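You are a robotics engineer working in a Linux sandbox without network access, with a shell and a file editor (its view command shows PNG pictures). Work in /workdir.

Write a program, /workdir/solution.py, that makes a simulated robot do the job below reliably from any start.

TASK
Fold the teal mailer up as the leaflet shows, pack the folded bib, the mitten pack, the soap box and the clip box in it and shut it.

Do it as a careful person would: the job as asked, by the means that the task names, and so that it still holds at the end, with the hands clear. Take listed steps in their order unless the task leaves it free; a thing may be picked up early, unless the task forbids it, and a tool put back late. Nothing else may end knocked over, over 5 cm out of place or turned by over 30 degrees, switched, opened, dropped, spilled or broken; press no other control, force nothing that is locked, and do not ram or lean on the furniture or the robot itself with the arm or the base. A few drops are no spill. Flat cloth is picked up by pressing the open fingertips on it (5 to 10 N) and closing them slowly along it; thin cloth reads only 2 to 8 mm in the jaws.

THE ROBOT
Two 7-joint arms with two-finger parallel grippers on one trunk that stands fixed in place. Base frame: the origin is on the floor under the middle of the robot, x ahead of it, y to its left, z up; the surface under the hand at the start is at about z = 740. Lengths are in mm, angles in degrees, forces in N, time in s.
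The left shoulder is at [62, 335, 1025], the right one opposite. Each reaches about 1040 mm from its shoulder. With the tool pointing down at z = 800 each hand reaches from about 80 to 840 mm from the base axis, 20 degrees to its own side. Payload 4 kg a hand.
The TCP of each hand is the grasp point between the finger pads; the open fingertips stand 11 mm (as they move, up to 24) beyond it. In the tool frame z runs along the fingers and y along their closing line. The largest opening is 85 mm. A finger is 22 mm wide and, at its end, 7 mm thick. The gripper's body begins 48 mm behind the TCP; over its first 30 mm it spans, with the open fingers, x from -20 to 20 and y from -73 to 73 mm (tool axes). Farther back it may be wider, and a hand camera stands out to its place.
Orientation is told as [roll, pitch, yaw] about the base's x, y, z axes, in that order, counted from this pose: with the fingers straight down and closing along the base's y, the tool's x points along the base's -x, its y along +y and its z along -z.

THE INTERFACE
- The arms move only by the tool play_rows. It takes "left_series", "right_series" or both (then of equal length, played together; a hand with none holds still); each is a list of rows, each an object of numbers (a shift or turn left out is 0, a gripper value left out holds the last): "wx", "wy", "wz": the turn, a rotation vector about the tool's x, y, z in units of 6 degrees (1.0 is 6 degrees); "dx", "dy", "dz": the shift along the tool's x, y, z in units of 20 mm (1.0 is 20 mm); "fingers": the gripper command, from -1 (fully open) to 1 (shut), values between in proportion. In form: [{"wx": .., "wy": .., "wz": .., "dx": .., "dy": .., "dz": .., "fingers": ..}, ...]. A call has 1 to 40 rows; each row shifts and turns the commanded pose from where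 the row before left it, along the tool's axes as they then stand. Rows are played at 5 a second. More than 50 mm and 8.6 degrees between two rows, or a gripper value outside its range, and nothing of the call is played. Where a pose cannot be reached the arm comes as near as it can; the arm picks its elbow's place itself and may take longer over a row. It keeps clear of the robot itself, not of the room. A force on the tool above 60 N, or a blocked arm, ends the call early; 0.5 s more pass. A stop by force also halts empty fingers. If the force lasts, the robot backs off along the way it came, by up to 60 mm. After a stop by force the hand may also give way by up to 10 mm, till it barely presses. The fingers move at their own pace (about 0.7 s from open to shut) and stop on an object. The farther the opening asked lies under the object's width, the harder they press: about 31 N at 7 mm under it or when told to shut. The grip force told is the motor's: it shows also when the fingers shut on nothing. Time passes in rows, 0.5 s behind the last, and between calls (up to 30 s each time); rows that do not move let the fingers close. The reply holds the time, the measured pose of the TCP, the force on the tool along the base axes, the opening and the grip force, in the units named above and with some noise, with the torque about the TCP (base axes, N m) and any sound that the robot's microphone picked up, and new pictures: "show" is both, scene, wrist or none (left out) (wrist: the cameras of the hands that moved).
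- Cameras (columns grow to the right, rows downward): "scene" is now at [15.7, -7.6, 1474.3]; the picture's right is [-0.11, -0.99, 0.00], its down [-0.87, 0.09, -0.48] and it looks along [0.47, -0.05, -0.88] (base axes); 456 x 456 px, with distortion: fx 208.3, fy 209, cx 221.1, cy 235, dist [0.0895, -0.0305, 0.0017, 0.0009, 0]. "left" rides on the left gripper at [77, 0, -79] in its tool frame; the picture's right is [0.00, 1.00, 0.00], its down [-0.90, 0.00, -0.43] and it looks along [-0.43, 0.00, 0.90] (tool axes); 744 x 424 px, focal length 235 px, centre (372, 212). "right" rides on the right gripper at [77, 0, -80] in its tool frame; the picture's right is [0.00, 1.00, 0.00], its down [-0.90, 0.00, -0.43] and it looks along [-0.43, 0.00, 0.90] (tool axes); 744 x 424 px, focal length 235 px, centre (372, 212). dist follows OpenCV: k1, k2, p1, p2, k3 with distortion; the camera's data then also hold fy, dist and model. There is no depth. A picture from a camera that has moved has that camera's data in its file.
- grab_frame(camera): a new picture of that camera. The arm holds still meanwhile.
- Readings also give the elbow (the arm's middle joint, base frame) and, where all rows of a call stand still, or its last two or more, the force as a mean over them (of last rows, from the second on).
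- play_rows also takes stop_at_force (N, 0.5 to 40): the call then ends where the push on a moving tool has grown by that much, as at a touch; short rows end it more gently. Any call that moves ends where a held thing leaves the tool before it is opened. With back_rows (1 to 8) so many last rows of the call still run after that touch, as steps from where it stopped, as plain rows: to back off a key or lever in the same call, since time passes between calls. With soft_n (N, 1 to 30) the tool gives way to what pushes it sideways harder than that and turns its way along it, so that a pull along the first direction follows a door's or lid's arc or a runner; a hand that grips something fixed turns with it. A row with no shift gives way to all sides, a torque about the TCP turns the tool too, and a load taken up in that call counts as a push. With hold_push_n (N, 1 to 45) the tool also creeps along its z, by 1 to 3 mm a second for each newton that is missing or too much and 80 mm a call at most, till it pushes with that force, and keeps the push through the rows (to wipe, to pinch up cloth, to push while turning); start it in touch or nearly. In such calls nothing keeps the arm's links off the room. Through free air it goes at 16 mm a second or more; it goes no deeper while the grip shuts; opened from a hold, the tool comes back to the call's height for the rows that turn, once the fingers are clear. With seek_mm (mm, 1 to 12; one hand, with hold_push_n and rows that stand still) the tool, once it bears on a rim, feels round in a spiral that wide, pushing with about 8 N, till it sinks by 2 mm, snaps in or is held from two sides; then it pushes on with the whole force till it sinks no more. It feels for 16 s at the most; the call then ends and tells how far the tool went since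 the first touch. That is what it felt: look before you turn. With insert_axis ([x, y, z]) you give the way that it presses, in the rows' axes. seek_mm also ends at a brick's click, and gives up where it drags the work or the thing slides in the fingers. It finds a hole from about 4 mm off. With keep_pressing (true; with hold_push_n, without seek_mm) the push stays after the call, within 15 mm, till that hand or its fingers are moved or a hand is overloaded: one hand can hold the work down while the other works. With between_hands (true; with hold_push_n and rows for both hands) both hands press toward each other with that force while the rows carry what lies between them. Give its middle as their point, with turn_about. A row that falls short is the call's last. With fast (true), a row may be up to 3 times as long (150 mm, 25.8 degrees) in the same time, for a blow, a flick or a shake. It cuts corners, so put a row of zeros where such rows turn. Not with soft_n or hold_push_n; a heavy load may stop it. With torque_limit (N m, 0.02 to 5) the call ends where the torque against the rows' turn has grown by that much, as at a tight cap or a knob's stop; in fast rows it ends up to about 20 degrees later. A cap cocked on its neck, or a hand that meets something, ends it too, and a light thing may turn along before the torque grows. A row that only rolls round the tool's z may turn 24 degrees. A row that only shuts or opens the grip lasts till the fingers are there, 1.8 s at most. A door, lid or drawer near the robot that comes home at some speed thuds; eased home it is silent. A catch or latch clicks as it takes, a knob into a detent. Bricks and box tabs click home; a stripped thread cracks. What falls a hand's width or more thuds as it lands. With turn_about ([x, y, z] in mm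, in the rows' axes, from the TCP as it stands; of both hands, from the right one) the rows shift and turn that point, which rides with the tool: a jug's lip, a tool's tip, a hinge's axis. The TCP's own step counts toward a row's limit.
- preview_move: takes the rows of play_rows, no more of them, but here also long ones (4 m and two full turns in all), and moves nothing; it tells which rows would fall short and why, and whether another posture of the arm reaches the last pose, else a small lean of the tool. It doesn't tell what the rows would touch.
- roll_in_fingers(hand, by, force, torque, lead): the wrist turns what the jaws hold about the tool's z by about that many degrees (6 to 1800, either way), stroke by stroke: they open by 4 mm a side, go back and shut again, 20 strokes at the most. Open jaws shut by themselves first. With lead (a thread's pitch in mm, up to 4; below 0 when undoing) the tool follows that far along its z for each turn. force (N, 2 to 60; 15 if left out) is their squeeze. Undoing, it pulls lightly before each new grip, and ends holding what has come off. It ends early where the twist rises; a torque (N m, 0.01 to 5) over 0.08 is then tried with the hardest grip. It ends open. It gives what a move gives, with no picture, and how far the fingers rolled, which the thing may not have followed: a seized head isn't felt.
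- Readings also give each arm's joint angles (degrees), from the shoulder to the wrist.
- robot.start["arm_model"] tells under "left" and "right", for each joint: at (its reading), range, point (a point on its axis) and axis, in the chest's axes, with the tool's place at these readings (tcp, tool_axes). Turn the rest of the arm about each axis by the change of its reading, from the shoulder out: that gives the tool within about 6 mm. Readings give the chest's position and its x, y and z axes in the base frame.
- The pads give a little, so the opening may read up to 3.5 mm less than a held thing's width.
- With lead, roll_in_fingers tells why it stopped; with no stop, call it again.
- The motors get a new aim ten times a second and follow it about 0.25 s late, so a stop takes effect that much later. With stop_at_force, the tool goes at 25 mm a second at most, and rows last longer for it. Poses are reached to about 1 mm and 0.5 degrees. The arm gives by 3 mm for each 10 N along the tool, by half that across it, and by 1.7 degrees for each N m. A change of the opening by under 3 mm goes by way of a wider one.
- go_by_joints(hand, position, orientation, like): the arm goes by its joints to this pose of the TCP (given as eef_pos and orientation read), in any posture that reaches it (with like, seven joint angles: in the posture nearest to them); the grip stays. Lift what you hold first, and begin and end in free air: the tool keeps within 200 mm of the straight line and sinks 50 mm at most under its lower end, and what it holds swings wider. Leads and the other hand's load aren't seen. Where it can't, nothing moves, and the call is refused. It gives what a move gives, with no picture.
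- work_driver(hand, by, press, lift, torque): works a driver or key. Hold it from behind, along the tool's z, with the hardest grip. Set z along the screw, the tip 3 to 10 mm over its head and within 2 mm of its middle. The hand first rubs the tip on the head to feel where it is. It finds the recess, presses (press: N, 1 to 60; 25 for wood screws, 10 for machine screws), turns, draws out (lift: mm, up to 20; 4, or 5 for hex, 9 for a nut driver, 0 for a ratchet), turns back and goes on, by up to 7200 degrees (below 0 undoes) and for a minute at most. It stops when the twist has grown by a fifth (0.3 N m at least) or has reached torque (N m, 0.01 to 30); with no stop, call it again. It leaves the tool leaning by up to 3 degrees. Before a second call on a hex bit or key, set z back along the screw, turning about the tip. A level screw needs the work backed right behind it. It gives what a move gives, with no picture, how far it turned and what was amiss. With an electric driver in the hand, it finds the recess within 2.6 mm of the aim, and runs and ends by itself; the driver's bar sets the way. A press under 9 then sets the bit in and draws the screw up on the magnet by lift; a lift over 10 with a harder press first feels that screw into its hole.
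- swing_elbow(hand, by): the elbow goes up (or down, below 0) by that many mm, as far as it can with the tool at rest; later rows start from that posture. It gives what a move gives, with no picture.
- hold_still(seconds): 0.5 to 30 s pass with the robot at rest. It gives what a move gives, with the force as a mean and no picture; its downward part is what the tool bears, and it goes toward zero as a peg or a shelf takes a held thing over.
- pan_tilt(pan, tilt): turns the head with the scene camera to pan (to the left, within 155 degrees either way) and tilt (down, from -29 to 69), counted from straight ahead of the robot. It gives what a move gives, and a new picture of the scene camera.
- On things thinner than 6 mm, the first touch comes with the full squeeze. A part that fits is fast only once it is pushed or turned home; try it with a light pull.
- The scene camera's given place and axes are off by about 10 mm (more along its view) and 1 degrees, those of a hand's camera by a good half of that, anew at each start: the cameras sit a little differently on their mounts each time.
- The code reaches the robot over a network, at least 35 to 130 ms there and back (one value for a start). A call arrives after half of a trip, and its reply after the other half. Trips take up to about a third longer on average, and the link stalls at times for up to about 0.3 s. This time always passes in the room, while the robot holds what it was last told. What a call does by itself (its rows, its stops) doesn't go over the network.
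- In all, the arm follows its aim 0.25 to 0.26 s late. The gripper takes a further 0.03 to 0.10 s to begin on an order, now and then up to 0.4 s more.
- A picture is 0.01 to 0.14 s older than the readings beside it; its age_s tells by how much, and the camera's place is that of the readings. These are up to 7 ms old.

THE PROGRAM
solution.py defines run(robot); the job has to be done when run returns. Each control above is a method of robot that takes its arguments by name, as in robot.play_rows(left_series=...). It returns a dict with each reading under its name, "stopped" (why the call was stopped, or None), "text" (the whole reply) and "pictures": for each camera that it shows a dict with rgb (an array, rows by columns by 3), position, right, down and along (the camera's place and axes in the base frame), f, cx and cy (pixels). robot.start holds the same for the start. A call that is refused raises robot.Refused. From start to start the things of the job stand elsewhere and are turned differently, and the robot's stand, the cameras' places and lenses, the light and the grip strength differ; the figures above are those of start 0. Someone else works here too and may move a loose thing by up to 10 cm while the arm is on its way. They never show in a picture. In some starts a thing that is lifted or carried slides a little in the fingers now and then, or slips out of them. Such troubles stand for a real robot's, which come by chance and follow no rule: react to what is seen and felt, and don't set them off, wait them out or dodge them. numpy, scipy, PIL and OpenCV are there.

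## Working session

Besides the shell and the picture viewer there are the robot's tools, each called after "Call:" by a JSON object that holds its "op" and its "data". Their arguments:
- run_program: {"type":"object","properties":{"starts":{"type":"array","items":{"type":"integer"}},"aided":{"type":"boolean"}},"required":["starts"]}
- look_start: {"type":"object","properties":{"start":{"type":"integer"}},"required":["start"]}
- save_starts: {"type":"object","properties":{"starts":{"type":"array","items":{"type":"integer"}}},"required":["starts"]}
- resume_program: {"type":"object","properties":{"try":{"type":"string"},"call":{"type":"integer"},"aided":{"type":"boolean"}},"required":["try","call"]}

Start 0 reads:
time_s: 0.0
left_eef_pos: [452.3, 83.1, 1068.3]
left_orientation: [0.0, 0.0, 0.0]
left_wrist_force: [0.1, 0.0, 0.0]
left_torque: [0.03, -0.01, -0.01]
left_width: 85.2
left_gripper_force: 0.1
left_joint angles: [21.4, 22.1, -16.3, 75.7, 6.1, 83.0, 142.7]
left_elbow: [212.3, 277.3, 1416.2]
right_eef_pos: [519.4, -351.5, 1000.7]
right_orientation: [0.0, -0.1, 0.0]
right_wrist_force: [-1.5, -0.5, -0.4]
right_torque: [0.02, -0.01, 0.0]
right_width: 85.2
right_gripper_force: 0.1
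right_joint angles: [-41.1, 39.1, -69.1, 84.9, 36.6, 81.0, 150.7]
right_elbow: [250.1, -505.5, 1354.6]
chest position: [-0.2, -0.0, 1024.6]
chest axes: [[1.0, -0.0002, 0.0], [0.0002, 1.0, 0.0], [0.0, 0.0, 1.0]]
head pan, tilt: [-6.1, 61.5]
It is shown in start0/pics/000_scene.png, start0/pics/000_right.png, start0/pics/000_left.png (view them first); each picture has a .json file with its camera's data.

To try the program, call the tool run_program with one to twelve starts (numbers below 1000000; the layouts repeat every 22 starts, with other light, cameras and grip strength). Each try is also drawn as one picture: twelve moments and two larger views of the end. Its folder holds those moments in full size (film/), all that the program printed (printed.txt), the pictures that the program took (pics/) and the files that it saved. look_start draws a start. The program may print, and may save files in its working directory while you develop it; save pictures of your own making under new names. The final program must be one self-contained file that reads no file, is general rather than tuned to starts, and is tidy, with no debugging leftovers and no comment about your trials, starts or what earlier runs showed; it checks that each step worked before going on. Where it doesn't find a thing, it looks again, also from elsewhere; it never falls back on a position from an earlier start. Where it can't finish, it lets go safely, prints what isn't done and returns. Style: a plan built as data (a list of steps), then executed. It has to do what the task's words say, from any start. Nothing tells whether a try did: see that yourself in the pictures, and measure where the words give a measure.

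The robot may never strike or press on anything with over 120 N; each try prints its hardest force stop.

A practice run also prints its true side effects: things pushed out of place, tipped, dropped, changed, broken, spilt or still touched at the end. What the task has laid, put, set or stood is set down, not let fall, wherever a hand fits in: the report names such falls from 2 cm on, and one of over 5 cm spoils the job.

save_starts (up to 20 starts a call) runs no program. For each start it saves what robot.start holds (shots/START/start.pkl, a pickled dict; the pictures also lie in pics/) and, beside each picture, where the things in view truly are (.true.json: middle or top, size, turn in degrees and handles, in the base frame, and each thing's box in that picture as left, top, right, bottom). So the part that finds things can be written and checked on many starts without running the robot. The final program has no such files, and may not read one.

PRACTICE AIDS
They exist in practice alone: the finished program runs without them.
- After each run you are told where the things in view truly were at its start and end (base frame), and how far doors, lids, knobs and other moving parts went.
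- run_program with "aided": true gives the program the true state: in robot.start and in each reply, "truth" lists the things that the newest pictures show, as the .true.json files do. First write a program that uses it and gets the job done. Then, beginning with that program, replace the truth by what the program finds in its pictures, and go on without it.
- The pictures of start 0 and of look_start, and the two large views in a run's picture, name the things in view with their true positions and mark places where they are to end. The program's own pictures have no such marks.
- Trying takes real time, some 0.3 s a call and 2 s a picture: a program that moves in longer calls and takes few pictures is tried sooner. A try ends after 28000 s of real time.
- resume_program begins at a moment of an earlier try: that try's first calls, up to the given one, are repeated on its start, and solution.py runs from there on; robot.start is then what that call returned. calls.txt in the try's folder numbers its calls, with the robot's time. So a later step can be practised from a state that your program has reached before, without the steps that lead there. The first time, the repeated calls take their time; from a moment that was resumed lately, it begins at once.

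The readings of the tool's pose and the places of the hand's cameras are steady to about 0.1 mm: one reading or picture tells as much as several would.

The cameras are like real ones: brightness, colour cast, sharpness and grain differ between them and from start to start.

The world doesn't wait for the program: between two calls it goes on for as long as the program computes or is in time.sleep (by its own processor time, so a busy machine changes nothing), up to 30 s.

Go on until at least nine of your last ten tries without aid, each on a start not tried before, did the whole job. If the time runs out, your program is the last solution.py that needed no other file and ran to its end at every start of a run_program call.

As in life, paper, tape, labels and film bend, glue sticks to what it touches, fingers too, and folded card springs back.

```bash
cd /workdir && ls -laR . | head -50 && cat start0/pics/*.json && nproc && free -g && python3 -c "import numpy, scipy, cv2, PIL; print(numpy.__version__, scipy.__version__, cv2.__version__, PIL.__version__)"
```

```text
.:
total 16
drwxr-xr-x  4 agent agent 4096 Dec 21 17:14 .
drwxr-xr-x 22 root  root  4096 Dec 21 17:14 ..
drwxr-xr-x  2 agent agent 4096 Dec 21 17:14 pics
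drwxr-xr-x  3 agent agent 4096 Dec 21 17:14 start0

./pics:
total 8
drwxr-xr-x 2 agent agent 4096 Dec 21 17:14 .
drwxr-xr-x 4 agent agent 4096 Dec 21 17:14 ..

./start0:
total 12
drwxr-xr-x 3 agent agent 4096 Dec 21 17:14 .
drwxr-xr-x 4 agent agent 4096 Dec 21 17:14 ..
drwxr-xr-x 2 agent agent 4096 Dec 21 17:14 pics

./start0/pics:
total 1116
drwxr-xr-x 2 agent agent   4096 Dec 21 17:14 .
drwxr-xr-x 3 agent agent   4096 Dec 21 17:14 ..
-rw-r--r-- 1 agent agent    192 Jan  1  1970 000_left.json
-rw-r--r-- 1 agent agent 424706 Jan  1  1970 000_left.png
-rw-r--r-- 1 agent agent    194 Jan  1  1970 000_right.json
-rw-r--r-- 1 agent agent 409677 Jan  1  1970 000_right.png
-rw-r--r-- 1 agent agent    271 Jan  1  1970 000_scene.json
-rw-r--r-- 1 agent agent 278926 Jan  1  1970 000_scene.png
{"position": [375.9, 82.7, 1147.2], "right": [-0.0005, 1.0, 0.0007], "down": [0.9025, 0.0001, 0.4307], "along": [0.4307, 0.0009, -0.9025], "f": 235.2, "cx": 372.0, "cy": 212.0, "age_s": 0.022}{"position": [441.9, -351.6, 1079.2], "right": [0.0004, 1.0, 0.0018], "down": [0.9018, -0.0011, 0.4322], "along": [0.4322, 0.0015, -0.9018], "f": 235.2, "cx": 372.0, "cy": 212.0, "age_s": 0.045}{"position": [15.7, -7.6, 1474.3], "right": [-0.1058, -0.9944, 0.0], "down": [-0.8741, 0.093, -0.4768], "along": [0.4741, -0.0504, -0.879], "f": 208.3, "cx": 221.1, "cy": 235.0, "fy": 209.0, "dist": [0.0895, -0.0305, 0.0017, 0.0009, 0], "model": "radial", "age_s": 0.023}2
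               total        used        free      shared  buff/cache   available
Mem:               3           0           3           0           0           3
Swap:              0           0           0
2.3.5 1.16.1 4.12.0 12.3.0
```

View /workdir/start0/pics/000_scene.png

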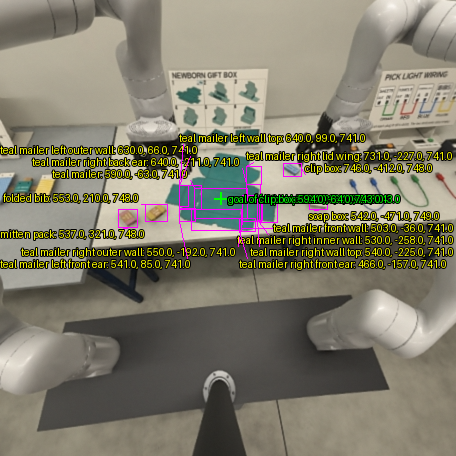

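View /workdir/start0/pics/000_right.png

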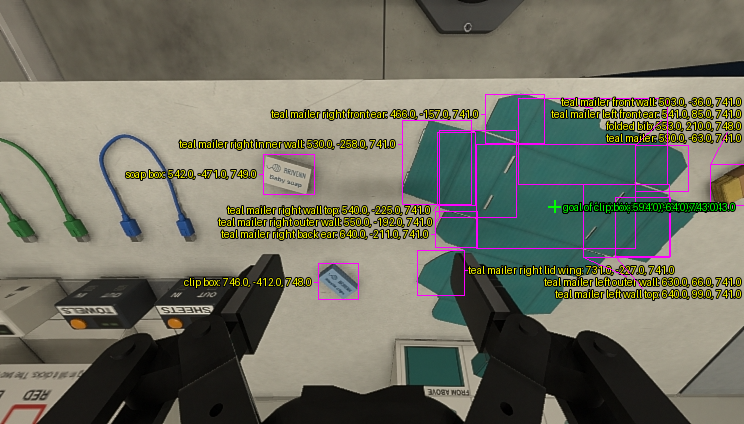

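View /workdir/start0/pics/000_left.png

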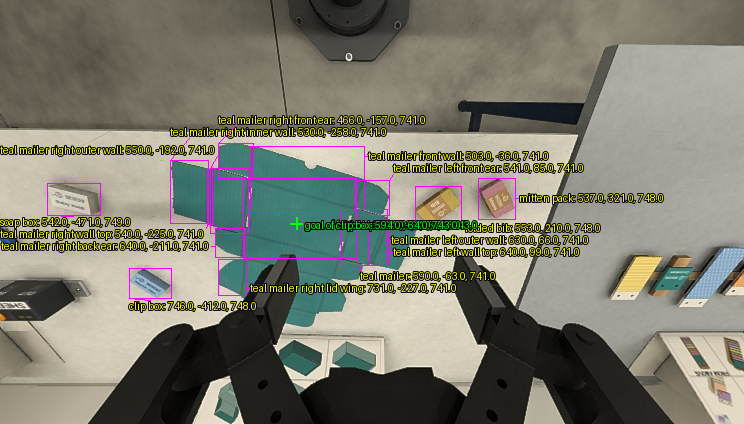

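Call:
{"op": "save_starts", "data": {"starts": [0,1,2,3,4,5,6,7,8,9,10]}}

```text
shots/0: start.pkl, pics/000_scene.true.json, pics/000_right.true.json, pics/000_left.true.json
shots/1: start.pkl, pics/000_scene.true.json, pics/000_right.true.json, pics/000_left.true.json
shots/2: start.pkl, pics/000_scene.true.json, pics/000_right.true.json, pics/000_left.true.json
shots/3: start.pkl, pics/000_scene.true.json, pics/000_right.true.json, pics/000_left.true.json
shots/4: start.pkl, pics/000_scene.true.json, pics/000_right.true.json, pics/000_left.true.json
shots/5: start.pkl, pics/000_scene.true.json, pics/000_right.true.json, pics/000_left.true.json
shots/6: start.pkl, pics/000_scene.true.json, pics/000_right.true.json, pics/000_left.true.json
shots/7: start.pkl, pics/000_scene.true.json, pics/000_right.true.json, pics/000_left.true.json
shots/8: start.pkl, pics/000_scene.true.json, pics/000_right.true.json, pics/000_left.true.json
shots/9: start.pkl, pics/000_scene.true.json, pics/000_right.true.json, pics/000_left.true.json
shots/10: start.pkl, pics/000_scene.true.json, pics/000_right.true.json, pics/000_left.true.json
```

```bash
cd /workdir && ls -R shots/0; python3 -c "
import json,pickle
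for c in ['scene','left','right']:
    d=json.load(open(f'shots/0/pics/000_{c}.true.json'))
    print(c, type(d))
    for t in (d if isinstance(d,list) else d.items()): print('  ',t)
s=pickle.load(open('shots/0/start.pkl','rb'))
for k,v in s.items():
    if k=='pictures':
        for c,p in v.items(): print(c,{a:(b if a!='rgb' else b.shape) for a,b in p.items()})
    else: print(k,':',v)
"
```

```text
shots/0:
pics
start.pkl

shots/0/pics:
000_left.json
000_left.png
000_left.true.json
000_right.json
000_right.png
000_right.true.json
000_scene.json
000_scene.png
000_scene.true.json
scene <class 'dict'>
   ('time_s', 0.0)
   ('things', [{'name': 'teal mailer', 'centre': [590.0, -63.0, 741.0], 'size': [206.0, 121.0, 3.0], 'yaw': -107.0, 'tilt': 0, 'foot_top_z': [740.0, 743.0], 'box': [194, 188, 247, 218]}, {'name': 'folded bib', 'centre': [553.0, 210.0, 748.0], 'size': [76.0, 44.0, 17.0], 'yaw': -49.0, 'tilt': 0, 'foot_top_z': [740.0, 757.0], 'box': [145, 204, 167, 221]}, {'name': 'teal mailer inside', 'top': [594.0, -64.0, 743.0], 'size': [162.0, 94.0], 'yaw': -107.0}, {'name': 'mitten pack', 'centre': [537.0, 321.0, 748.0], 'size': [70.0, 42.0, 17.0], 'yaw': 35.0, 'tilt': 0, 'foot_top_z': [740.0, 757.0], 'box': [118, 209, 137, 227]}, {'name': 'soap box', 'centre': [542.0, -471.0, 749.0], 'size': [64.0, 40.0, 18.0], 'yaw': 72.0, 'tilt': 0, 'foot_top_z': [740.0, 758.0], 'box': [309, 197, 327, 209]}, {'name': 'clip box', 'centre': [746.0, -412.0, 748.0], 'size': [66.0, 36.0, 17.0], 'yaw': 40.0, 'tilt': 0, 'foot_top_z': [740.0, 757.0], 'box': [283, 163, 301, 176]}, {'name': 'teal mailer right inner wall', 'centre': [530.0, -258.0, 741.0], 'handles': [[523.0, -280.0, 741.0]], 'moves': 'turns', 'axis': [-0.96, 0.29, 0.0], 'pivot': [539.0, -228.0, 741.0], 'now': 0.0, 'shut_open':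 [90.0, 0.0], 'box': [259, 198, 277, 222]}, {'name': 'teal mailer right wall top', 'centre': [540.0, -225.0, 741.0], 'moves': 'turns', 'axis': [-0.96, 0.29, 0.0], 'pivot': [541.0, -222.0, 741.0], 'now': 0.0, 'shut_open': [90.0, 0.0], 'box': [257, 198, 262, 220]}, {'name': 'teal mailer right outer wall', 'centre': [550.0, -192.0, 741.0], 'moves': 'turns', 'axis': [-0.96, 0.29, 0.0], 'pivot': [560.0, -162.0, 741.0], 'now': -0.0, 'shut_open': [90.0, 0.0], 'box': [242, 195, 261, 221]}, {'name': 'teal mailer right back ear', 'centre': [640.0, -211.0, 741.0], 'handles': [[629.0, -230.0, 741.0]], 'moves': 'turns', 'axis': [-0.96, 0.29, 0.0], 'pivot': [649.0, -186.0, 741.0], 'now': 0.0, 'shut_open': [90.0, 0.0], 'box': [246, 184, 260, 197]}, {'name': 'teal mailer right front ear', 'centre': [466.0, -157.0, 741.0], 'handles': [[464.0, -179.0, 741.0]], 'moves': 'turns', 'axis': [-0.96, 0.29, 0.0], 'pivot': [472.0, -131.0, 741.0], 'now': -0.0, 'shut_open': [90.0, 0.0], 'box': [239, 218, 255, 231]}, {'name': 'teal mailer left front ear', 'centre': [541.0, 85.0, 741.0], 'handles': [[551.0, 104.0, 741.0]], 'moves': 'turns', 'axis': [0.96, -0.29, 0.0], 'pivot': [531.0, 60.0, 741.0], 'now': -0.0, 'shut_open': [90.0, 0.0], 'box': [179, 208, 195, 221]}, {'name': 'teal mailer front wall', 'centre': [503.0, -36.0, 741.0], 'moves': 'turns', 'axis': [0.29, 0.96, 0.0], 'pivot': [532.0, -45.0, 741.0], 'now': 0.0, 'shut_open': [90.0, 0.0], 'box': [191, 209, 241, 230]}, {'name': 'teal mailer right lid wing', 'centre': [731.0, -227.0, 741.0], 'handles': [[737.0, -253.0, 741.0]], 'moves': 'turns', 'axis': [-0.96, 0.29, 0.0], 'pivot': [736.0, -204.0, 741.0], 'now': 0.0, 'shut_open': [90.0, 0.0], 'box': [246, 166, 261, 184]}, {'name': 'teal mailer left outer wall', 'centre': [630.0, 66.0, 741.0], 'moves':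 'turns', 'axis': [0.96, -0.29, 0.0], 'pivot': [621.0, 36.0, 741.0], 'now': -0.0, 'shut_open': [90.0, 0.0], 'box': [179, 185, 201, 209]}, {'name': 'teal mailer left wall top', 'centre': [640.0, 99.0, 741.0], 'moves': 'turns', 'axis': [0.96, -0.29, 0.0], 'pivot': [639.0, 96.0, 741.0], 'now': 0.0, 'shut_open': [90.0, 0.0], 'box': [179, 185, 188, 206]}])
left <class 'dict'>
   ('time_s', 0.0)
   ('things', [{'name': 'teal mailer', 'centre': [590.0, -63.0, 741.0], 'size': [206.0, 121.0, 3.0], 'yaw': -107.0, 'tilt': 0, 'foot_top_z': [740.0, 743.0], 'box': [243, 178, 356, 258]}, {'name': 'folded bib', 'centre': [553.0, 210.0, 748.0], 'size': [76.0, 44.0, 17.0], 'yaw': -49.0, 'tilt': 0, 'foot_top_z': [740.0, 757.0], 'box': [415, 186, 461, 226]}, {'name': 'teal mailer inside', 'top': [594.0, -64.0, 743.0], 'size': [162.0, 94.0], 'yaw': -107.0}, {'name': 'mitten pack', 'centre': [537.0, 321.0, 748.0], 'size': [70.0, 42.0, 17.0], 'yaw': 35.0, 'tilt': 0, 'foot_top_z': [740.0, 757.0], 'box': [478, 178, 515, 219]}, {'name': 'soap box', 'centre': [542.0, -471.0, 749.0], 'size': [64.0, 40.0, 18.0], 'yaw': 72.0, 'tilt': 0, 'foot_top_z': [740.0, 758.0], 'box': [47, 183, 100, 215]}, {'name': 'clip box', 'centre': [746.0, -412.0, 748.0], 'size': [66.0, 36.0, 17.0], 'yaw': 40.0, 'tilt': 0, 'foot_top_z': [740.0, 757.0], 'box': [129, 268, 171, 298]}, {'name': 'teal mailer right inner wall', 'centre': [530.0, -258.0, 741.0], 'handles': [[523.0, -280.0, 741.0]], 'moves': 'turns', 'axis': [-0.96, 0.29, 0.0], 'pivot': [539.0, -228.0, 741.0], 'now': 0.0, 'shut_open': [90.0, 0.0], 'box': [170, 160, 208, 223]}, {'name': 'teal mailer right wall top', 'centre': [540.0, -225.0, 741.0], 'moves': 'turns', 'axis': [-0.96, 0.29, 0.0], 'pivot': [541.0, -222.0, 741.0], 'now': 0.0, 'shut_open': [90.0, 0.0], 'box':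 [207, 169, 212, 224]}, {'name': 'teal mailer right outer wall', 'centre': [550.0, -192.0, 741.0], 'moves': 'turns', 'axis': [-0.96, 0.29, 0.0], 'pivot': [560.0, -162.0, 741.0], 'now': -0.0, 'shut_open': [90.0, 0.0], 'box': [210, 168, 248, 233]}, {'name': 'teal mailer right back ear', 'centre': [640.0, -211.0, 741.0], 'handles': [[629.0, -230.0, 741.0]], 'moves': 'turns', 'axis': [-0.96, 0.29, 0.0], 'pivot': [649.0, -186.0, 741.0], 'now': 0.0, 'shut_open': [90.0, 0.0], 'box': [215, 228, 244, 257]}, {'name': 'teal mailer right front ear', 'centre': [466.0, -157.0, 741.0], 'handles': [[464.0, -179.0, 741.0]], 'moves': 'turns', 'axis': [-0.96, 0.29, 0.0], 'pivot': [472.0, -131.0, 741.0], 'now': -0.0, 'shut_open': [90.0, 0.0], 'box': [218, 143, 253, 178]}, {'name': 'teal mailer left front ear', 'centre': [541.0, 85.0, 741.0], 'handles': [[551.0, 104.0, 741.0]], 'moves': 'turns', 'axis': [0.96, -0.29, 0.0], 'pivot': [531.0, 60.0, 741.0], 'now': -0.0, 'shut_open': [90.0, 0.0], 'box': [355, 180, 389, 215]}, {'name': 'teal mailer front wall', 'centre': [503.0, -36.0, 741.0], 'moves': 'turns', 'axis': [0.29, 0.96, 0.0], 'pivot': [532.0, -45.0, 741.0], 'now': 0.0, 'shut_open': [90.0, 0.0], 'box': [250, 146, 364, 209]}, {'name': 'teal mailer right lid wing', 'centre': [731.0, -227.0, 741.0], 'handles': [[737.0, -253.0, 741.0]], 'moves': 'turns', 'axis': [-0.96, 0.29, 0.0], 'pivot': [736.0, -204.0, 741.0], 'now': 0.0, 'shut_open': [90.0, 0.0], 'box': [218, 259, 246, 295]}, {'name': 'teal mailer left outer wall', 'centre': [630.0, 66.0, 741.0], 'moves': 'turns', 'axis': [0.96, -0.29, 0.0], 'pivot': [621.0, 36.0, 741.0], 'now': -0.0, 'shut_open': [90.0, 0.0], 'box': [341, 209, 387, 265]}, {'name': 'teal mailer left wall top', 'centre': [640.0, 99.0, 741.0], 'moves': 'turns', 'axis': [0.96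, -0.29, 0.0], 'pivot': [639.0, 96.0, 741.0], 'now': 0.0, 'shut_open': [90.0, 0.0], 'box': [369, 219, 389, 265]}])
right <class 'dict'>
   ('time_s', 0.0)
   ('things', [{'name': 'teal mailer', 'centre': [590.0, -63.0, 741.0], 'size': [206.0, 121.0, 3.0], 'yaw': -107.0, 'tilt': 0, 'foot_top_z': [740.0, 743.0], 'box': [476, 144, 635, 248]}, {'name': 'folded bib', 'centre': [553.0, 210.0, 748.0], 'size': [76.0, 44.0, 17.0], 'yaw': -49.0, 'tilt': 0, 'foot_top_z': [740.0, 757.0], 'box': [710, 164, 744, 205]}, {'name': 'teal mailer inside', 'top': [594.0, -64.0, 743.0], 'size': [162.0, 94.0], 'yaw': -107.0}, {'name': 'mitten pack', 'centre': [537.0, 321.0, 748.0], 'size': [70.0, 42.0, 17.0], 'yaw': 35.0, 'tilt': 0, 'foot_top_z': [740.0, 757.0]}, {'name': 'soap box', 'centre': [542.0, -471.0, 749.0], 'size': [64.0, 40.0, 18.0], 'yaw': 72.0, 'tilt': 0, 'foot_top_z': [740.0, 758.0], 'box': [263, 154, 314, 194]}, {'name': 'clip box', 'centre': [746.0, -412.0, 748.0], 'size': [66.0, 36.0, 17.0], 'yaw': 40.0, 'tilt': 0, 'foot_top_z': [740.0, 757.0], 'box': [318, 263, 358, 299]}, {'name': 'teal mailer right inner wall', 'centre': [530.0, -258.0, 741.0], 'handles': [[523.0, -280.0, 741.0]], 'moves': 'turns', 'axis': [-0.96, 0.29, 0.0], 'pivot': [539.0, -228.0, 741.0], 'now': 0.0, 'shut_open': [90.0, 0.0], 'box': [402, 120, 471, 204]}, {'name': 'teal mailer right wall top', 'centre': [540.0, -225.0, 741.0], 'moves': 'turns', 'axis': [-0.96, 0.29, 0.0], 'pivot': [541.0, -222.0, 741.0], 'now': 0.0, 'shut_open': [90.0, 0.0], 'box': [437, 132, 475, 205]}, {'name': 'teal mailer right outer wall', 'centre': [550.0, -192.0, 741.0], 'moves': 'turns', 'axis': [-0.96, 0.29, 0.0], 'pivot': [560.0, -162.0, 741.0], 'now': -0.0, 'shut_open': [90.0, 0.0], 'box': [439, 130, 516, 217]}, {'name': 'teal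 mailer right back ear', 'centre': [640.0, -211.0, 741.0], 'handles': [[629.0, -230.0, 741.0]], 'moves': 'turns', 'axis': [-0.96, 0.29, 0.0], 'pivot': [649.0, -186.0, 741.0], 'now': 0.0, 'shut_open': [90.0, 0.0], 'box': [435, 211, 477, 247]}, {'name': 'teal mailer right front ear', 'centre': [466.0, -157.0, 741.0], 'handles': [[464.0, -179.0, 741.0]], 'moves': 'turns', 'axis': [-0.96, 0.29, 0.0], 'pivot': [472.0, -131.0, 741.0], 'now': -0.0, 'shut_open': [90.0, 0.0], 'box': [485, 94, 544, 143]}, {'name': 'teal mailer left front ear', 'centre': [541.0, 85.0, 741.0], 'handles': [[551.0, 104.0, 741.0]], 'moves': 'turns', 'axis': [0.96, -0.29, 0.0], 'pivot': [531.0, 60.0, 741.0], 'now': -0.0, 'shut_open': [90.0, 0.0], 'box': [635, 145, 688, 191]}, {'name': 'teal mailer front wall', 'centre': [503.0, -36.0, 741.0], 'moves': 'turns', 'axis': [0.29, 0.96, 0.0], 'pivot': [532.0, -45.0, 741.0], 'now': 0.0, 'shut_open': [90.0, 0.0], 'box': [518, 98, 667, 184]}, {'name': 'teal mailer right lid wing', 'centre': [731.0, -227.0, 741.0], 'handles': [[737.0, -253.0, 741.0]], 'moves': 'turns', 'axis': [-0.96, 0.29, 0.0], 'pivot': [736.0, -204.0, 741.0], 'now': 0.0, 'shut_open': [90.0, 0.0], 'box': [417, 250, 464, 295]}, {'name': 'teal mailer left outer wall', 'centre': [630.0, 66.0, 741.0], 'moves': 'turns', 'axis': [0.96, -0.29, 0.0], 'pivot': [621.0, 36.0, 741.0], 'now': -0.0, 'shut_open': [90.0, 0.0], 'box': [583, 184, 669, 257]}, {'name': 'teal mailer left wall top', 'centre': [640.0, 99.0, 741.0], 'moves': 'turns', 'axis': [0.96, -0.29, 0.0], 'pivot': [639.0, 96.0, 741.0], 'now': 0.0, 'shut_open': [90.0, 0.0], 'box': [615, 197, 670, 256]}])
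stopped : None
text : time_s: 0.0
left_eef_pos: [452.3, 83.1, 1068.3]
left_orientation: [0.0, 0.0, 0.0]
left_wrist_force: [0.1, 0.0, 0.0]
left_torque: [0.03, -0.01, -0.01]
left_width: 85.2
left_gripper_force: 0.1
left_joint angles: [21.4, 22.1, -16.3, 75.7, 6.1, 83.0, 142.7]
left_elbow: [212.3, 277.3, 1416.2]
right_eef_pos: [519.4, -351.5, 1000.7]
right_orientation: [0.0, -0.1, 0.0]
right_wrist_force: [-1.5, -0.5, -0.4]
right_torque: [0.02, -0.01, 0.0]
right_width: 85.2
right_gripper_force: 0.1
right_joint angles: [-41.1, 39.1, -69.1, 84.9, 36.6, 81.0, 150.7]
right_elbow: [250.1, -505.5, 1354.6]
chest position: [-0.2, -0.0, 1024.6]
chest axes: [[1.0, -0.0002, 0.0], [0.0002, 1.0, 0.0], [0.0, 0.0, 1.0]]
head pan, tilt: [-6.1, 61.5]
time_s : 0.0
left_eef_pos : [452.3, 83.1, 1068.3]
left_orientation : [0.0, 0.0, 0.0]
left_wrist_force : [0.1, 0.0, 0.0]
left_torque : [0.03, -0.01, -0.01]
left_width : 85.2
left_gripper_force : 0.1
left_joint angles : [21.4, 22.1, -16.3, 75.7, 6.1, 83.0, 142.7]
left_elbow : [212.3, 277.3, 1416.2]
right_eef_pos : [519.4, -351.5, 1000.7]
right_orientation : [0.0, -0.1, 0.0]
right_wrist_force : [-1.5, -0.5, -0.4]
right_torque : [0.02, -0.01, 0.0]
right_width : 85.2
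right_gripper_force : 0.1
right_joint angles : [-41.1, 39.1, -69.1, 84.9, 36.6, 81.0, 150.7]
right_elbow : [250.1, -505.5, 1354.6]
chest position : [-0.2, -0.0, 1024.6]
chest axes : [[1.0, -0.0002, 0.0], [0.0002, 1.0, 0.0], [0.0, 0.0, 1.0]]
head pan, tilt : [-6.1, 61.5]
scene {'position': array([  15.7,   -7.6, 1474.3]), 'right': array([-0.1058, -0.9944,  0.    ]), 'down': array([-0.8741,  0.093 , -0.4768]), 'along': array([ 0.4741, -0.0504, -0.879 ]), 'f': 208.3, 'cx': 221.1, 'cy': 235.0, 'fy': 209.0, 'dist': array([ 0.0895, -0.0305,  0.0017,  0.0009,  0.    ]), 'model': 'radial', 'age_s': 0.023, 'rgb': (456, 456, 3)}
right {'position': array([ 441.9, -351.6, 1079.2]), 'right': array([4.0e-04, 1.0e+00, 1.8e-03]), 'down': array([ 0.9018, -0.0011,  0.4322]), 'along': array([ 0.4322,  0.0015, -0.9018]), 'f': 235.2, 'cx': 372.0, 'cy': 212.0, 'age_s': 0.045, 'rgb': (424, 744, 3)}
left {'position': array([ 375.9,   82.7, 1147.2]), 'right': array([-5.e-04,  1.e+00,  7.e-04]), 'down': array([9.025e-01, 1.000e-04, 4.307e-01]), 'along': array([ 4.307e-01,  9.000e-04, -9.025e-01]), 'f': 235.2, 'cx': 372.0, 'cy': 212.0, 'age_s': 0.022, 'rgb': (424, 744, 3)}
arm_model : {'left': {'at': [21.37, 22.13, -16.33, 75.73, 6.1, 82.97, 142.68], 'range': [[-175.0, 175.0], [-126.0, 126.0], [-175.0, 175.0], [2.0, 145.0], [-175.0, 175.0], [-117.0, 117.0], [-175.0, 175.0]], 'point': [[60.0, 330.0, -128.4], [62.0, 335.0, 0.0], [138.1, 312.1, 194.9], [208.1, 278.1, 390.4], [368.9, 147.6, 365.7], [452.4, 83.8, 352.8], [452.3, 83.5, 185.3]], 'axis': [[0.0, 0.0, -1.0], [0.3644, 0.9313, 0.0], [0.3508, -0.1373, 0.9263], [0.5923, 0.7987, -0.1059], [0.7894, -0.6016, -0.122], [0.606, 0.7954, -0.0005], [0.0, -0.0007, -1.0]], 'slides': [False, False, False, False, False, False, False], 'tcp': [452.3, 83.4, 43.3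], 'tool_axes': [[-1.0, -0.0003, 0.0], [-0.0003, 1.0, -0.0007], [0.0, -0.0007, -1.0]]}, 'right': {'at': [-41.07, 39.08, -69.07, 84.86, 36.61, 81.02, 150.72], 'range': [[-175.0, 175.0], [-126.0, 126.0], [-175.0, 175.0], [2.0, 145.0], [-175.0, 175.0], [-117.0, 117.0], [-175.0, 175.0]], 'point': [[60.0, -330.0, -128.4], [56.5, -334.1, 0.0], [152.3, -426.0, 163.3], [250.2, -508.4, 330.4], [427.9, -403.0, 301.9], [519.1, -351.7, 285.5], [519.3, -351.5, 118.0]], 'axis': [[0.0, 0.0, 1.0], [0.657, 0.7539, 0.0], [-0.4752, 0.4141, -0.7763], [-0.312, 0.7457, 0.5888], [-0.8619, -0.4828, 0.1547], [-0.4888, 0.8724, -0.0005], [-0.0014, -0.0003, 1.0]], 'slides': [False, False, False, False, False, False, False], 'tcp': [519.5, -351.4, -24.0], 'tool_axes': [[-1.0, 0.0004, -0.0014], [0.0004, 1.0, 0.0003], [0.0014, 0.0003, -1.0]]}}
```

```bash
cd /workdir && python3 -c "
import json,pickle
from PIL import Image
import numpy as np
for i in range(11):
    d=json.load(open(f'shots/{i}/pics/000_scene.true.json'))
    s=pickle.load(open(f'shots/{i}/start.pkl','rb'))
    print(i, s['left_eef_pos'], s['left_orientation'], s['right_eef_pos'], s['right_orientation'], s['chest position'], s['head pan, tilt'])
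    for t in d['things']:
        if 'size' in t: print('   ',t['name'],t.get('centre',t.get('top')),t['size'],t['yaw'],t.get('foot_top_z'))
    print('   ',[t['name'] for t in d['things'] if 'size' not in t])
ims=[Image.open(f'shots/{i}/pics/000_scene.png') for i in range(11)]
W=Image.new('RGB',(456*4,456*3))
for i,m in enumerate(ims): W.paste(m,((i%4)*456,(i//4)*456))
W.save('pics/scenes.png')
"
```

```text
0 [452.3, 83.1, 1068.3] [0.0, 0.0, 0.0] [519.4, -351.5, 1000.7] [0.0, -0.1, 0.0] [-0.2, -0.0, 1024.6] [-6.1, 61.5]
    teal mailer [590.0, -63.0, 741.0] [206.0, 121.0, 3.0] -107.0 [740.0, 743.0]
    folded bib [553.0, 210.0, 748.0] [76.0, 44.0, 17.0] -49.0 [740.0, 757.0]
    teal mailer inside [594.0, -64.0, 743.0] [162.0, 94.0] -107.0 None
    mitten pack [537.0, 321.0, 748.0] [70.0, 42.0, 17.0] 35.0 [740.0, 757.0]
    soap box [542.0, -471.0, 749.0] [64.0, 40.0, 18.0] 72.0 [740.0, 758.0]
    clip box [746.0, -412.0, 748.0] [66.0, 36.0, 17.0] 40.0 [740.0, 757.0]
    ['teal mailer right inner wall', 'teal mailer right wall top', 'teal mailer right outer wall', 'teal mailer right back ear', 'teal mailer right front ear', 'teal mailer left front ear', 'teal mailer front wall', 'teal mailer right lid wing', 'teal mailer left outer wall', 'teal mailer left wall top']
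1 [494.1, 226.6, 991.4] [0.0, 0.0, 0.0] [514.1, -176.1, 972.7] [0.0, 0.0, 0.0] [0.1, 0.1, 1024.7] [2.4, 55.4]
    teal mailer [592.0, -10.0, 741.0] [206.0, 121.0, 3.0] -126.0 [740.0, 743.0]
    folded bib [777.0, 320.0, 748.0] [76.0, 44.0, 17.0] -109.0 [740.0, 757.0]
    teal mailer inside [596.0, -13.0, 743.0] [162.0, 94.0] -126.0 None
    mitten pack [556.0, 374.0, 748.0] [70.0, 42.0, 17.0] -51.0 [740.0, 757.0]
    soap box [564.0, -260.0, 749.0] [64.0, 40.0, 18.0] -29.0 [740.0, 758.0]
    clip box [558.0, -346.0, 748.0] [66.0, 36.0, 17.0] -23.0 [740.0, 757.0]
    ['teal mailer right wall top', 'teal mailer right inner wall', 'teal mailer right outer wall', 'teal mailer right back ear', 'teal mailer right front ear', 'teal mailer left front ear', 'teal mailer right lid wing', 'teal mailer back wall', 'teal mailer front wall', 'teal mailer lid']
2 [530.8, 301.6, 1034.3] [0.0, 0.0, 0.0] [520.5, -156.0, 990.6] [0.0, 0.0, 0.0] [-0.0, -0.1, 1024.8] [1.2, 52.5]
    teal mailer [525.0, 111.0, 741.0] [206.0, 121.0, 3.0] -96.0 [740.0, 743.0]
    folded bib [780.0, 312.0, 748.0] [76.0, 44.0, 17.0] 17.0 [740.0, 757.0]
    teal mailer inside [529.0, 111.0, 743.0] [162.0, 94.0] -96.0 None
    mitten pack [753.0, 444.0, 748.0] [70.0, 42.0, 17.0] 39.0 [740.0, 757.0]
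    soap box [781.0, -232.0, 749.0] [64.0, 40.0, 18.0] 75.0 [740.0, 758.0]
    clip box [684.0, -184.0, 748.0] [66.0, 36.0, 17.0] -49.0 [740.0, 757.0]
    ['teal mailer right inner wall', 'teal mailer right wall top', 'teal mailer right outer wall', 'teal mailer left inner wall', 'teal mailer right back ear', 'teal mailer left wall top', 'teal mailer left outer wall', 'teal mailer right front ear', 'teal mailer left front ear', 'teal mailer left back ear']
3 [453.3, -76.8, 1081.6] [0.0, 0.0, 0.0] [434.5, -583.4, 1081.5] [0.0, 0.0, 0.0] [-0.0, -0.1, 1024.8] [-37.1, 39.8]
    teal mailer [507.0, -370.0, 741.0] [206.0, 121.0, 3.0] -140.0 [740.0, 743.0]
    folded bib [701.0, -105.0, 748.0] [76.0, 44.0, 17.0] -30.0 [740.0, 757.0]
    teal mailer inside [510.0, -373.0, 743.0] [162.0, 94.0] -140.0 None
    mitten pack [888.0, -422.0, 748.0] [70.0, 42.0, 17.0] 55.0 [740.0, 757.0]
    clip box [278.0, -568.0, 748.0] [66.0, 36.0, 17.0] 51.0 [740.0, 757.0]
    ['teal mailer right back ear', 'teal mailer right lid wing', 'teal mailer right inner wall', 'teal mailer right wall top', 'teal mailer right outer wall', 'teal mailer left front ear', 'teal mailer back wall', 'teal mailer lid', 'teal mailer right front ear', 'teal mailer front wall', 'teal mailer tuck flap']
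4 [516.7, 167.9, 976.6] [0.0, 0.0, 0.0] [487.9, -239.3, 1002.7] [0.0, 0.0, 0.0] [0.1, -0.1, 1024.9] [-3.6, 55.7]
    teal mailer [521.0, 4.0, 741.0] [206.0, 121.0, 3.0] -104.0 [740.0, 743.0]
    folded bib [800.0, 197.0, 748.0] [76.0, 44.0, 17.0] 98.0 [740.0, 757.0]
    teal mailer inside [524.0, 3.0, 743.0] [162.0, 94.0] -104.0 None
    mitten pack [626.0, 332.0, 748.0] [70.0, 42.0, 17.0] -22.0 [740.0, 757.0]
    soap box [503.0, -457.0, 749.0] [64.0, 40.0, 18.0] -31.0 [740.0, 758.0]
    clip box [572.0, -364.0, 748.0] [66.0, 36.0, 17.0] 160.0 [740.0, 757.0]
    ['teal mailer left wall top', 'teal mailer left outer wall', 'teal mailer left front ear', 'teal mailer left inner wall', 'teal mailer right inner wall', 'teal mailer right wall top', 'teal mailer left back ear', 'teal mailer right outer wall', 'teal mailer front wall', 'teal mailer right back ear']
5 [502.8, 283.3, 1007.9] [0.0, 0.0, 0.0] [445.5, -113.6, 1075.0] [0.0, 0.0, 0.0] [0.2, -0.1, 1024.8] [11.8, 55.2]
    teal mailer [511.0, 45.0, 741.0] [206.0, 121.0, 3.0] -79.0 [740.0, 743.0]
    folded bib [766.0, 286.0, 748.0] [76.0, 44.0, 17.0] -63.0 [740.0, 757.0]
    teal mailer inside [515.0, 46.0, 743.0] [162.0, 94.0] -79.0 None
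    mitten pack [704.0, 449.0, 748.0] [70.0, 42.0, 17.0] -52.0 [740.0, 757.0]
    soap box [754.0, -278.0, 749.0] [64.0, 40.0, 18.0] 170.0 [740.0, 758.0]
    clip box [668.0, -199.0, 748.0] [66.0, 36.0, 17.0] -65.0 [740.0, 757.0]
    ['teal mailer left inner wall', 'teal mailer left wall top', 'teal mailer left outer wall', 'teal mailer left back ear', 'teal mailer left front ear', 'teal mailer left lid wing', 'teal mailer right front ear', 'teal mailer right outer wall', 'teal mailer right wall top', 'teal mailer right inner wall']
6 [519.0, 351.7, 1001.8] [0.0, 0.0, 0.0] [440.9, -130.5, 1053.6] [0.0, 0.0, 0.0] [-0.2, 0.1, 1024.7] [1.6, 48.5]
    teal mailer [534.0, 91.0, 741.0] [206.0, 121.0, 3.0] -103.0 [740.0, 743.0]
    folded bib [658.0, 369.0, 748.0] [76.0, 44.0, 17.0] 20.0 [740.0, 757.0]
    teal mailer inside [538.0, 90.0, 743.0] [162.0, 94.0] -103.0 None
    mitten pack [471.0, 342.0, 748.0] [70.0, 42.0, 17.0] 138.0 [740.0, 757.0]
    soap box [455.0, -220.0, 749.0] [64.0, 40.0, 18.0] -133.0 [740.0, 758.0]
    clip box [757.0, -150.0, 748.0] [66.0, 36.0, 17.0] 120.0 [740.0, 757.0]
    ['teal mailer left inner wall', 'teal mailer left wall top', 'teal mailer left front ear', 'teal mailer left outer wall', 'teal mailer right inner wall', 'teal mailer right wall top', 'teal mailer right outer wall', 'teal mailer left back ear', 'teal mailer right front ear', 'teal mailer right back ear']
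7 [451.0, 89.1, 1045.4] [0.0, 0.0, 0.0] [466.6, -278.8, 1025.8] [0.0, 0.0, -0.1] [0.0, -0.0, 1024.9] [-4.0, 52.3]
    teal mailer [571.0, -49.0, 741.0] [206.0, 121.0, 3.0] -113.0 [740.0, 743.0]
    folded bib [800.0, 93.0, 748.0] [76.0, 44.0, 17.0] -18.0 [740.0, 757.0]
    teal mailer inside [575.0, -51.0, 743.0] [162.0, 94.0] -113.0 None
    mitten pack [685.0, 249.0, 748.0] [70.0, 42.0, 17.0] -63.0 [740.0, 757.0]
    soap box [561.0, -410.0, 749.0] [64.0, 40.0, 18.0] 12.0 [740.0, 758.0]
    clip box [728.0, -416.0, 748.0] [66.0, 36.0, 17.0] 45.0 [740.0, 757.0]
    ['teal mailer right inner wall', 'teal mailer right wall top', 'teal mailer right outer wall', 'teal mailer left front ear', 'teal mailer right front ear', 'teal mailer front wall', 'teal mailer right back ear', 'teal mailer left outer wall', 'teal mailer left wall top', 'teal mailer left inner wall']
8 [506.2, 197.1, 1040.6] [0.0, 0.0, 0.0] [431.7, -158.4, 1072.7] [0.0, 0.0, 0.0] [0.2, -0.0, 1024.7] [-0.3, 41.5]
    teal mailer [610.0, -25.0, 741.0] [206.0, 121.0, 3.0] -86.0 [740.0, 743.0]
    folded bib [503.0, 356.0, 748.0] [76.0, 44.0, 17.0] -126.0 [740.0, 757.0]
    teal mailer inside [614.0, -25.0, 743.0] [162.0, 94.0] -86.0 None
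    mitten pack [809.0, 231.0, 748.0] [70.0, 42.0, 17.0] -75.0 [740.0, 757.0]
    soap box [599.0, -396.0, 749.0] [64.0, 40.0, 18.0] -94.0 [740.0, 758.0]
    clip box [498.0, -324.0, 748.0] [66.0, 36.0, 17.0] -127.0 [740.0, 757.0]
    ['teal mailer left inner wall', 'teal mailer left front ear', 'teal mailer left wall top', 'teal mailer left outer wall', 'teal mailer right front ear', 'teal mailer left back ear', 'teal mailer front wall', 'teal mailer right outer wall', 'teal mailer right wall top', 'teal mailer right inner wall']
9 [444.8, 312.3, 1044.5] [0.0, -0.1, 0.1] [534.1, -99.1, 1024.7] [0.0, 0.0, 0.0] [0.1, -0.1, 1024.8] [1.1, 54.8]
    teal mailer [572.0, 102.0, 741.0] [206.0, 121.0, 3.0] -76.0 [740.0, 743.0]
    folded bib [653.0, 400.0, 748.0] [76.0, 44.0, 17.0] 82.0 [740.0, 757.0]
    teal mailer inside [576.0, 103.0, 743.0] [162.0, 94.0] -76.0 None
    mitten pack [759.0, 367.0, 748.0] [70.0, 42.0, 17.0] -27.0 [740.0, 757.0]
    soap box [555.0, -213.0, 749.0] [64.0, 40.0, 18.0] -55.0 [740.0, 758.0]
    clip box [758.0, -184.0, 748.0] [66.0, 36.0, 17.0] 172.0 [740.0, 757.0]
    ['teal mailer right front ear', 'teal mailer right wall top', 'teal mailer right inner wall', 'teal mailer right outer wall', 'teal mailer left inner wall', 'teal mailer left wall top', 'teal mailer left front ear', 'teal mailer left outer wall', 'teal mailer front wall', 'teal mailer right back ear']
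10 [521.7, 152.0, 997.2] [0.0, 0.0, 0.0] [422.0, -182.8, 1068.6] [0.1, -0.1, 0.0] [0.1, -0.1, 1024.8] [-2.8, 54.0]
    teal mailer [591.0, -21.0, 741.0] [206.0, 121.0, 3.0] -81.0 [740.0, 743.0]
    folded bib [596.0, 281.0, 748.0] [76.0, 44.0, 17.0] 155.0 [740.0, 757.0]
    teal mailer inside [595.0, -21.0, 743.0] [162.0, 94.0] -81.0 None
    mitten pack [490.0, 304.0, 748.0] [70.0, 42.0, 17.0] 153.0 [740.0, 757.0]
    soap box [655.0, -479.0, 749.0] [64.0, 40.0, 18.0] 62.0 [740.0, 758.0]
    clip box [655.0, -354.0, 748.0] [66.0, 36.0, 17.0] 122.0 [740.0, 757.0]
    ['teal mailer left wall top', 'teal mailer left inner wall', 'teal mailer left outer wall', 'teal mailer left front ear', 'teal mailer left back ear', 'teal mailer front wall', 'teal mailer back wall', 'teal mailer right front ear', 'teal mailer left lid wing', 'teal mailer right outer wall']
```

View /workdir/pics/scenes.png

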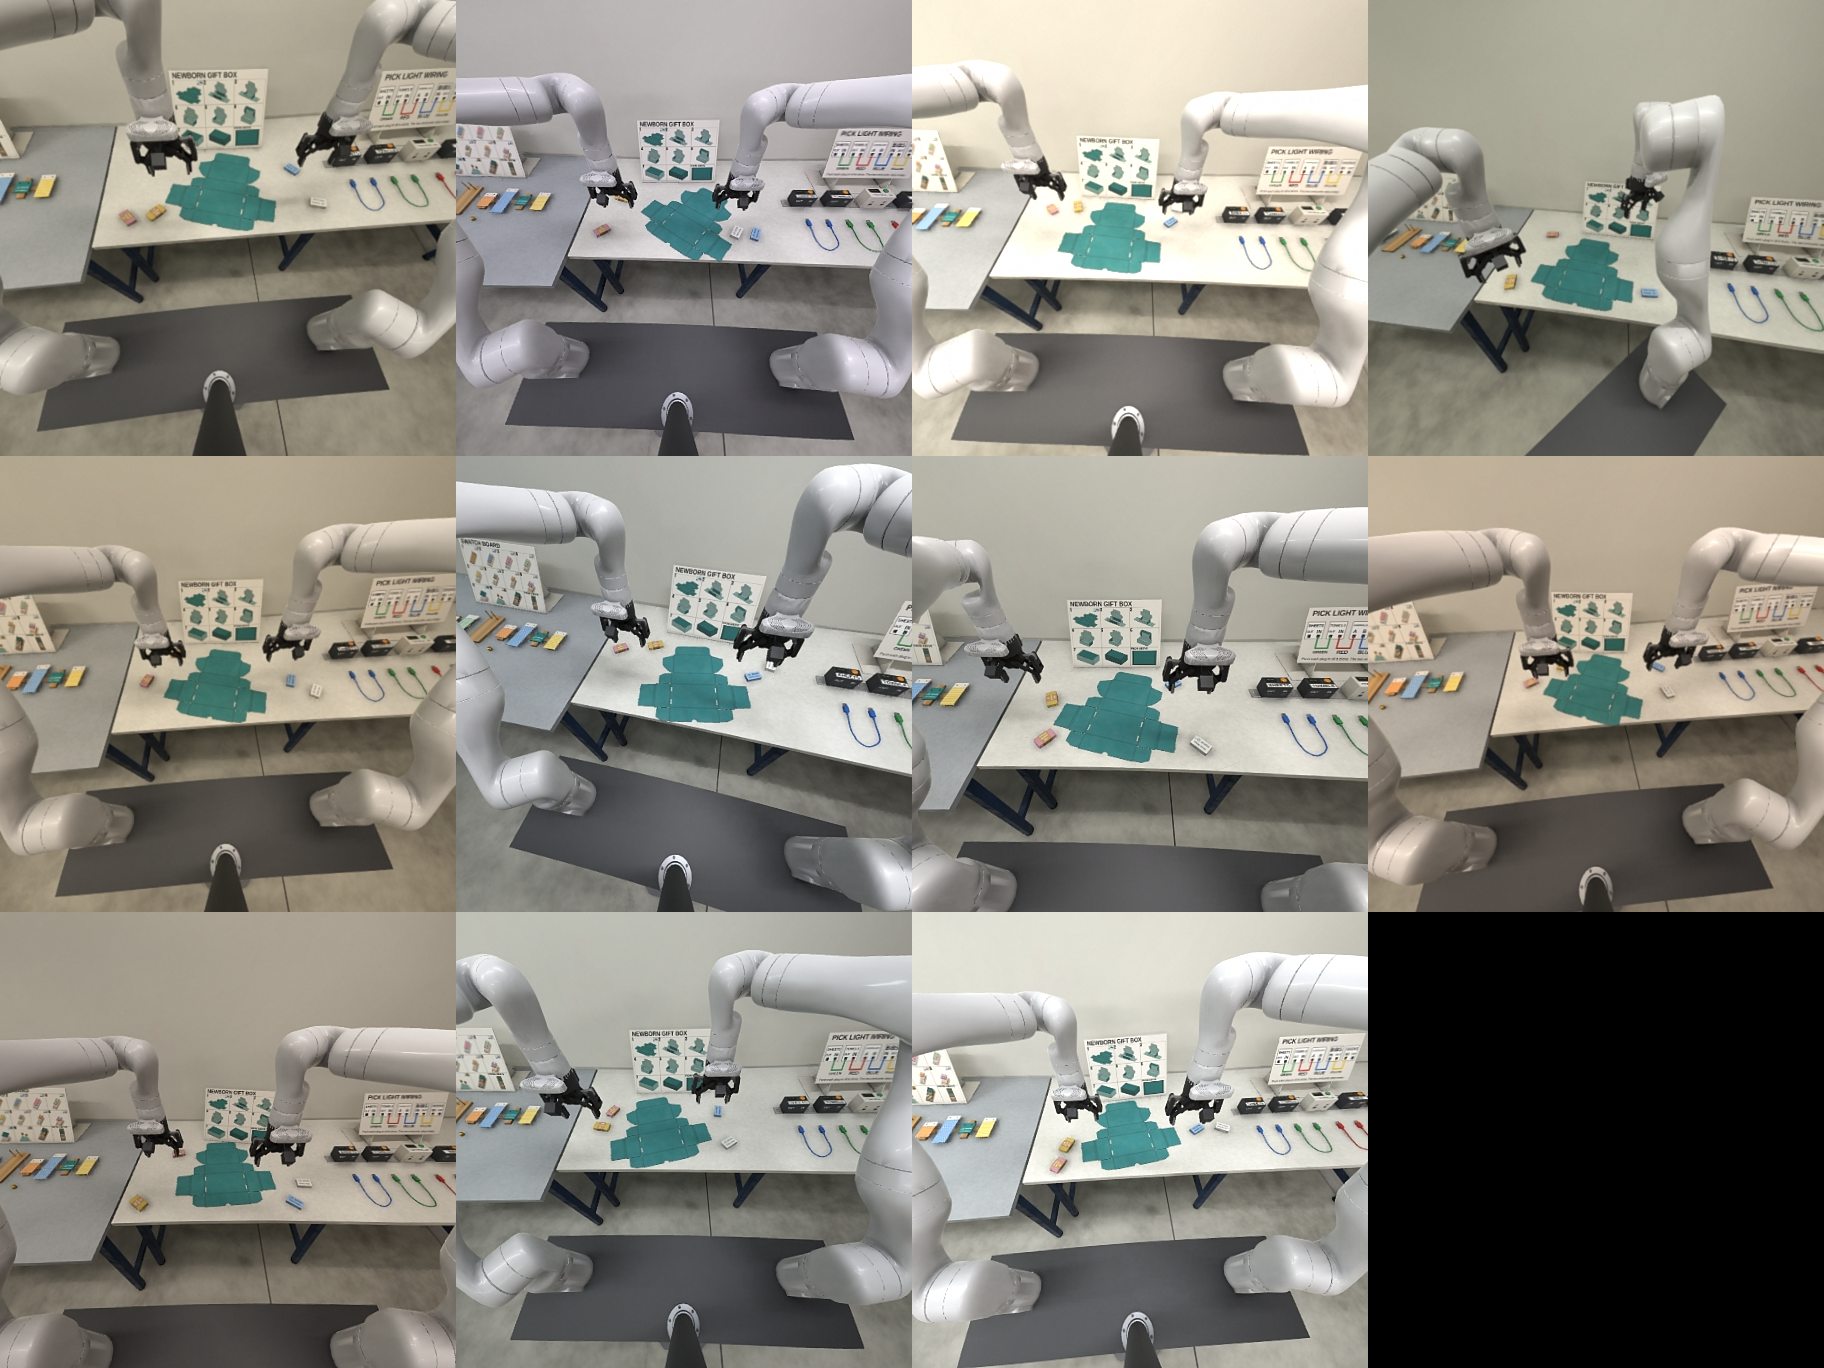

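Call:
{"op": "save_starts", "data": {"starts": [11,12,13,14,15,16,17,18,19,20,21]}}

```text
shots/11: start.pkl, pics/000_scene.true.json, pics/000_right.true.json, pics/000_left.true.json
shots/12: start.pkl, pics/000_scene.true.json, pics/000_right.true.json, pics/000_left.true.json
shots/13: start.pkl, pics/000_scene.true.json, pics/000_right.true.json, pics/000_left.true.json
shots/14: start.pkl, pics/000_scene.true.json, pics/000_right.true.json, pics/000_left.true.json
shots/15: start.pkl, pics/000_scene.true.json, pics/000_right.true.json, pics/000_left.true.json
shots/16: start.pkl, pics/000_scene.true.json, pics/000_right.true.json, pics/000_left.true.json
shots/17: start.pkl, pics/000_scene.true.json, pics/000_right.true.json, pics/000_left.true.json
shots/18: start.pkl, pics/000_scene.true.json, pics/000_right.true.json, pics/000_left.true.json
shots/19: start.pkl, pics/000_scene.true.json, pics/000_right.true.json, pics/000_left.true.json
shots/20: start.pkl, pics/000_scene.true.json, pics/000_right.true.json, pics/000_left.true.json
shots/21: start.pkl, pics/000_scene.true.json, pics/000_right.true.json, pics/000_left.true.json
```

```bash
mkdir -p /workdir/dev && cd /workdir && cat > solution.py <<'EOF'
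import numpy as np, pickle
from scipy.spatial.transform import Rotation as Rot
R0 = np.diag([-1.0, 1.0, -1.0])
def pose(r, h):
    return np.array(r[h+'_eef_pos'], float), Rot.from_euler('xyz', r[h+'_orientation'], degrees=True).as_matrix() @ R0
def ori(roll, pitch, yaw):
    return Rot.from_euler('xyz', [roll, pitch, yaw], degrees=True).as_matrix() @ R0
def rows(p, R, q, S, step=40, turn=8):
    rv = Rot.from_matrix(R.T @ S).as_rotvec()
    n = int(max(1, np.ceil(np.linalg.norm(q-p)/step), np.ceil(np.degrees(np.linalg.norm(rv))/turn)))
    out = []
    for i in range(n):
        Ri = R @ Rot.from_rotvec(rv*i/n).as_matrix()
        d = Ri.T @ (q-p)/n/20
        w = np.degrees(rv)/n/6
        out.append(dict(dx=d[0], dy=d[1], dz=d[2], wx=w[0], wy=w[1], wz=w[2]))
    return out
def run(robot):
    r = robot.start
    def go(h, q, S, show='wrist'):
        nonlocal r
        p, R = pose(r, h)
        r = robot.play_rows(**{h+'_series': rows(p, R, np.array(q, float), S)}, show=show)
        print(h, q, r['stopped'], r[h+'_eef_pos'], r[h+'_orientation'])
    go('left', [452, 300, 1068], ori(0,0,0), 'none')
    print(r['text'])
    go('right', [640, -60, 950], ori(0,15,0))
    go('right', [620, -60, 1000], ori(0,25,0))
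    go('right', [700, -100, 1000], ori(0,-25,0))
    go('right', [800, -100, 950], ori(0,-45,0))
    go('right', [860, -110, 900], ori(0,-50,0))
    go('right', [700, -100, 1000], ori(0,-25,0), 'none')
    go('right', [560, -200, 850], ori(0,10,-17))
    go('right', [700, -200, 850], ori(0,10,-17))
    go('right', [760, -100, 850], ori(0,10,-17))
    go('right', [540, -60, 850], ori(0,10,-17))
    print(r['text'])
    print(r.keys())
EOF
```

```text
(no output)
```

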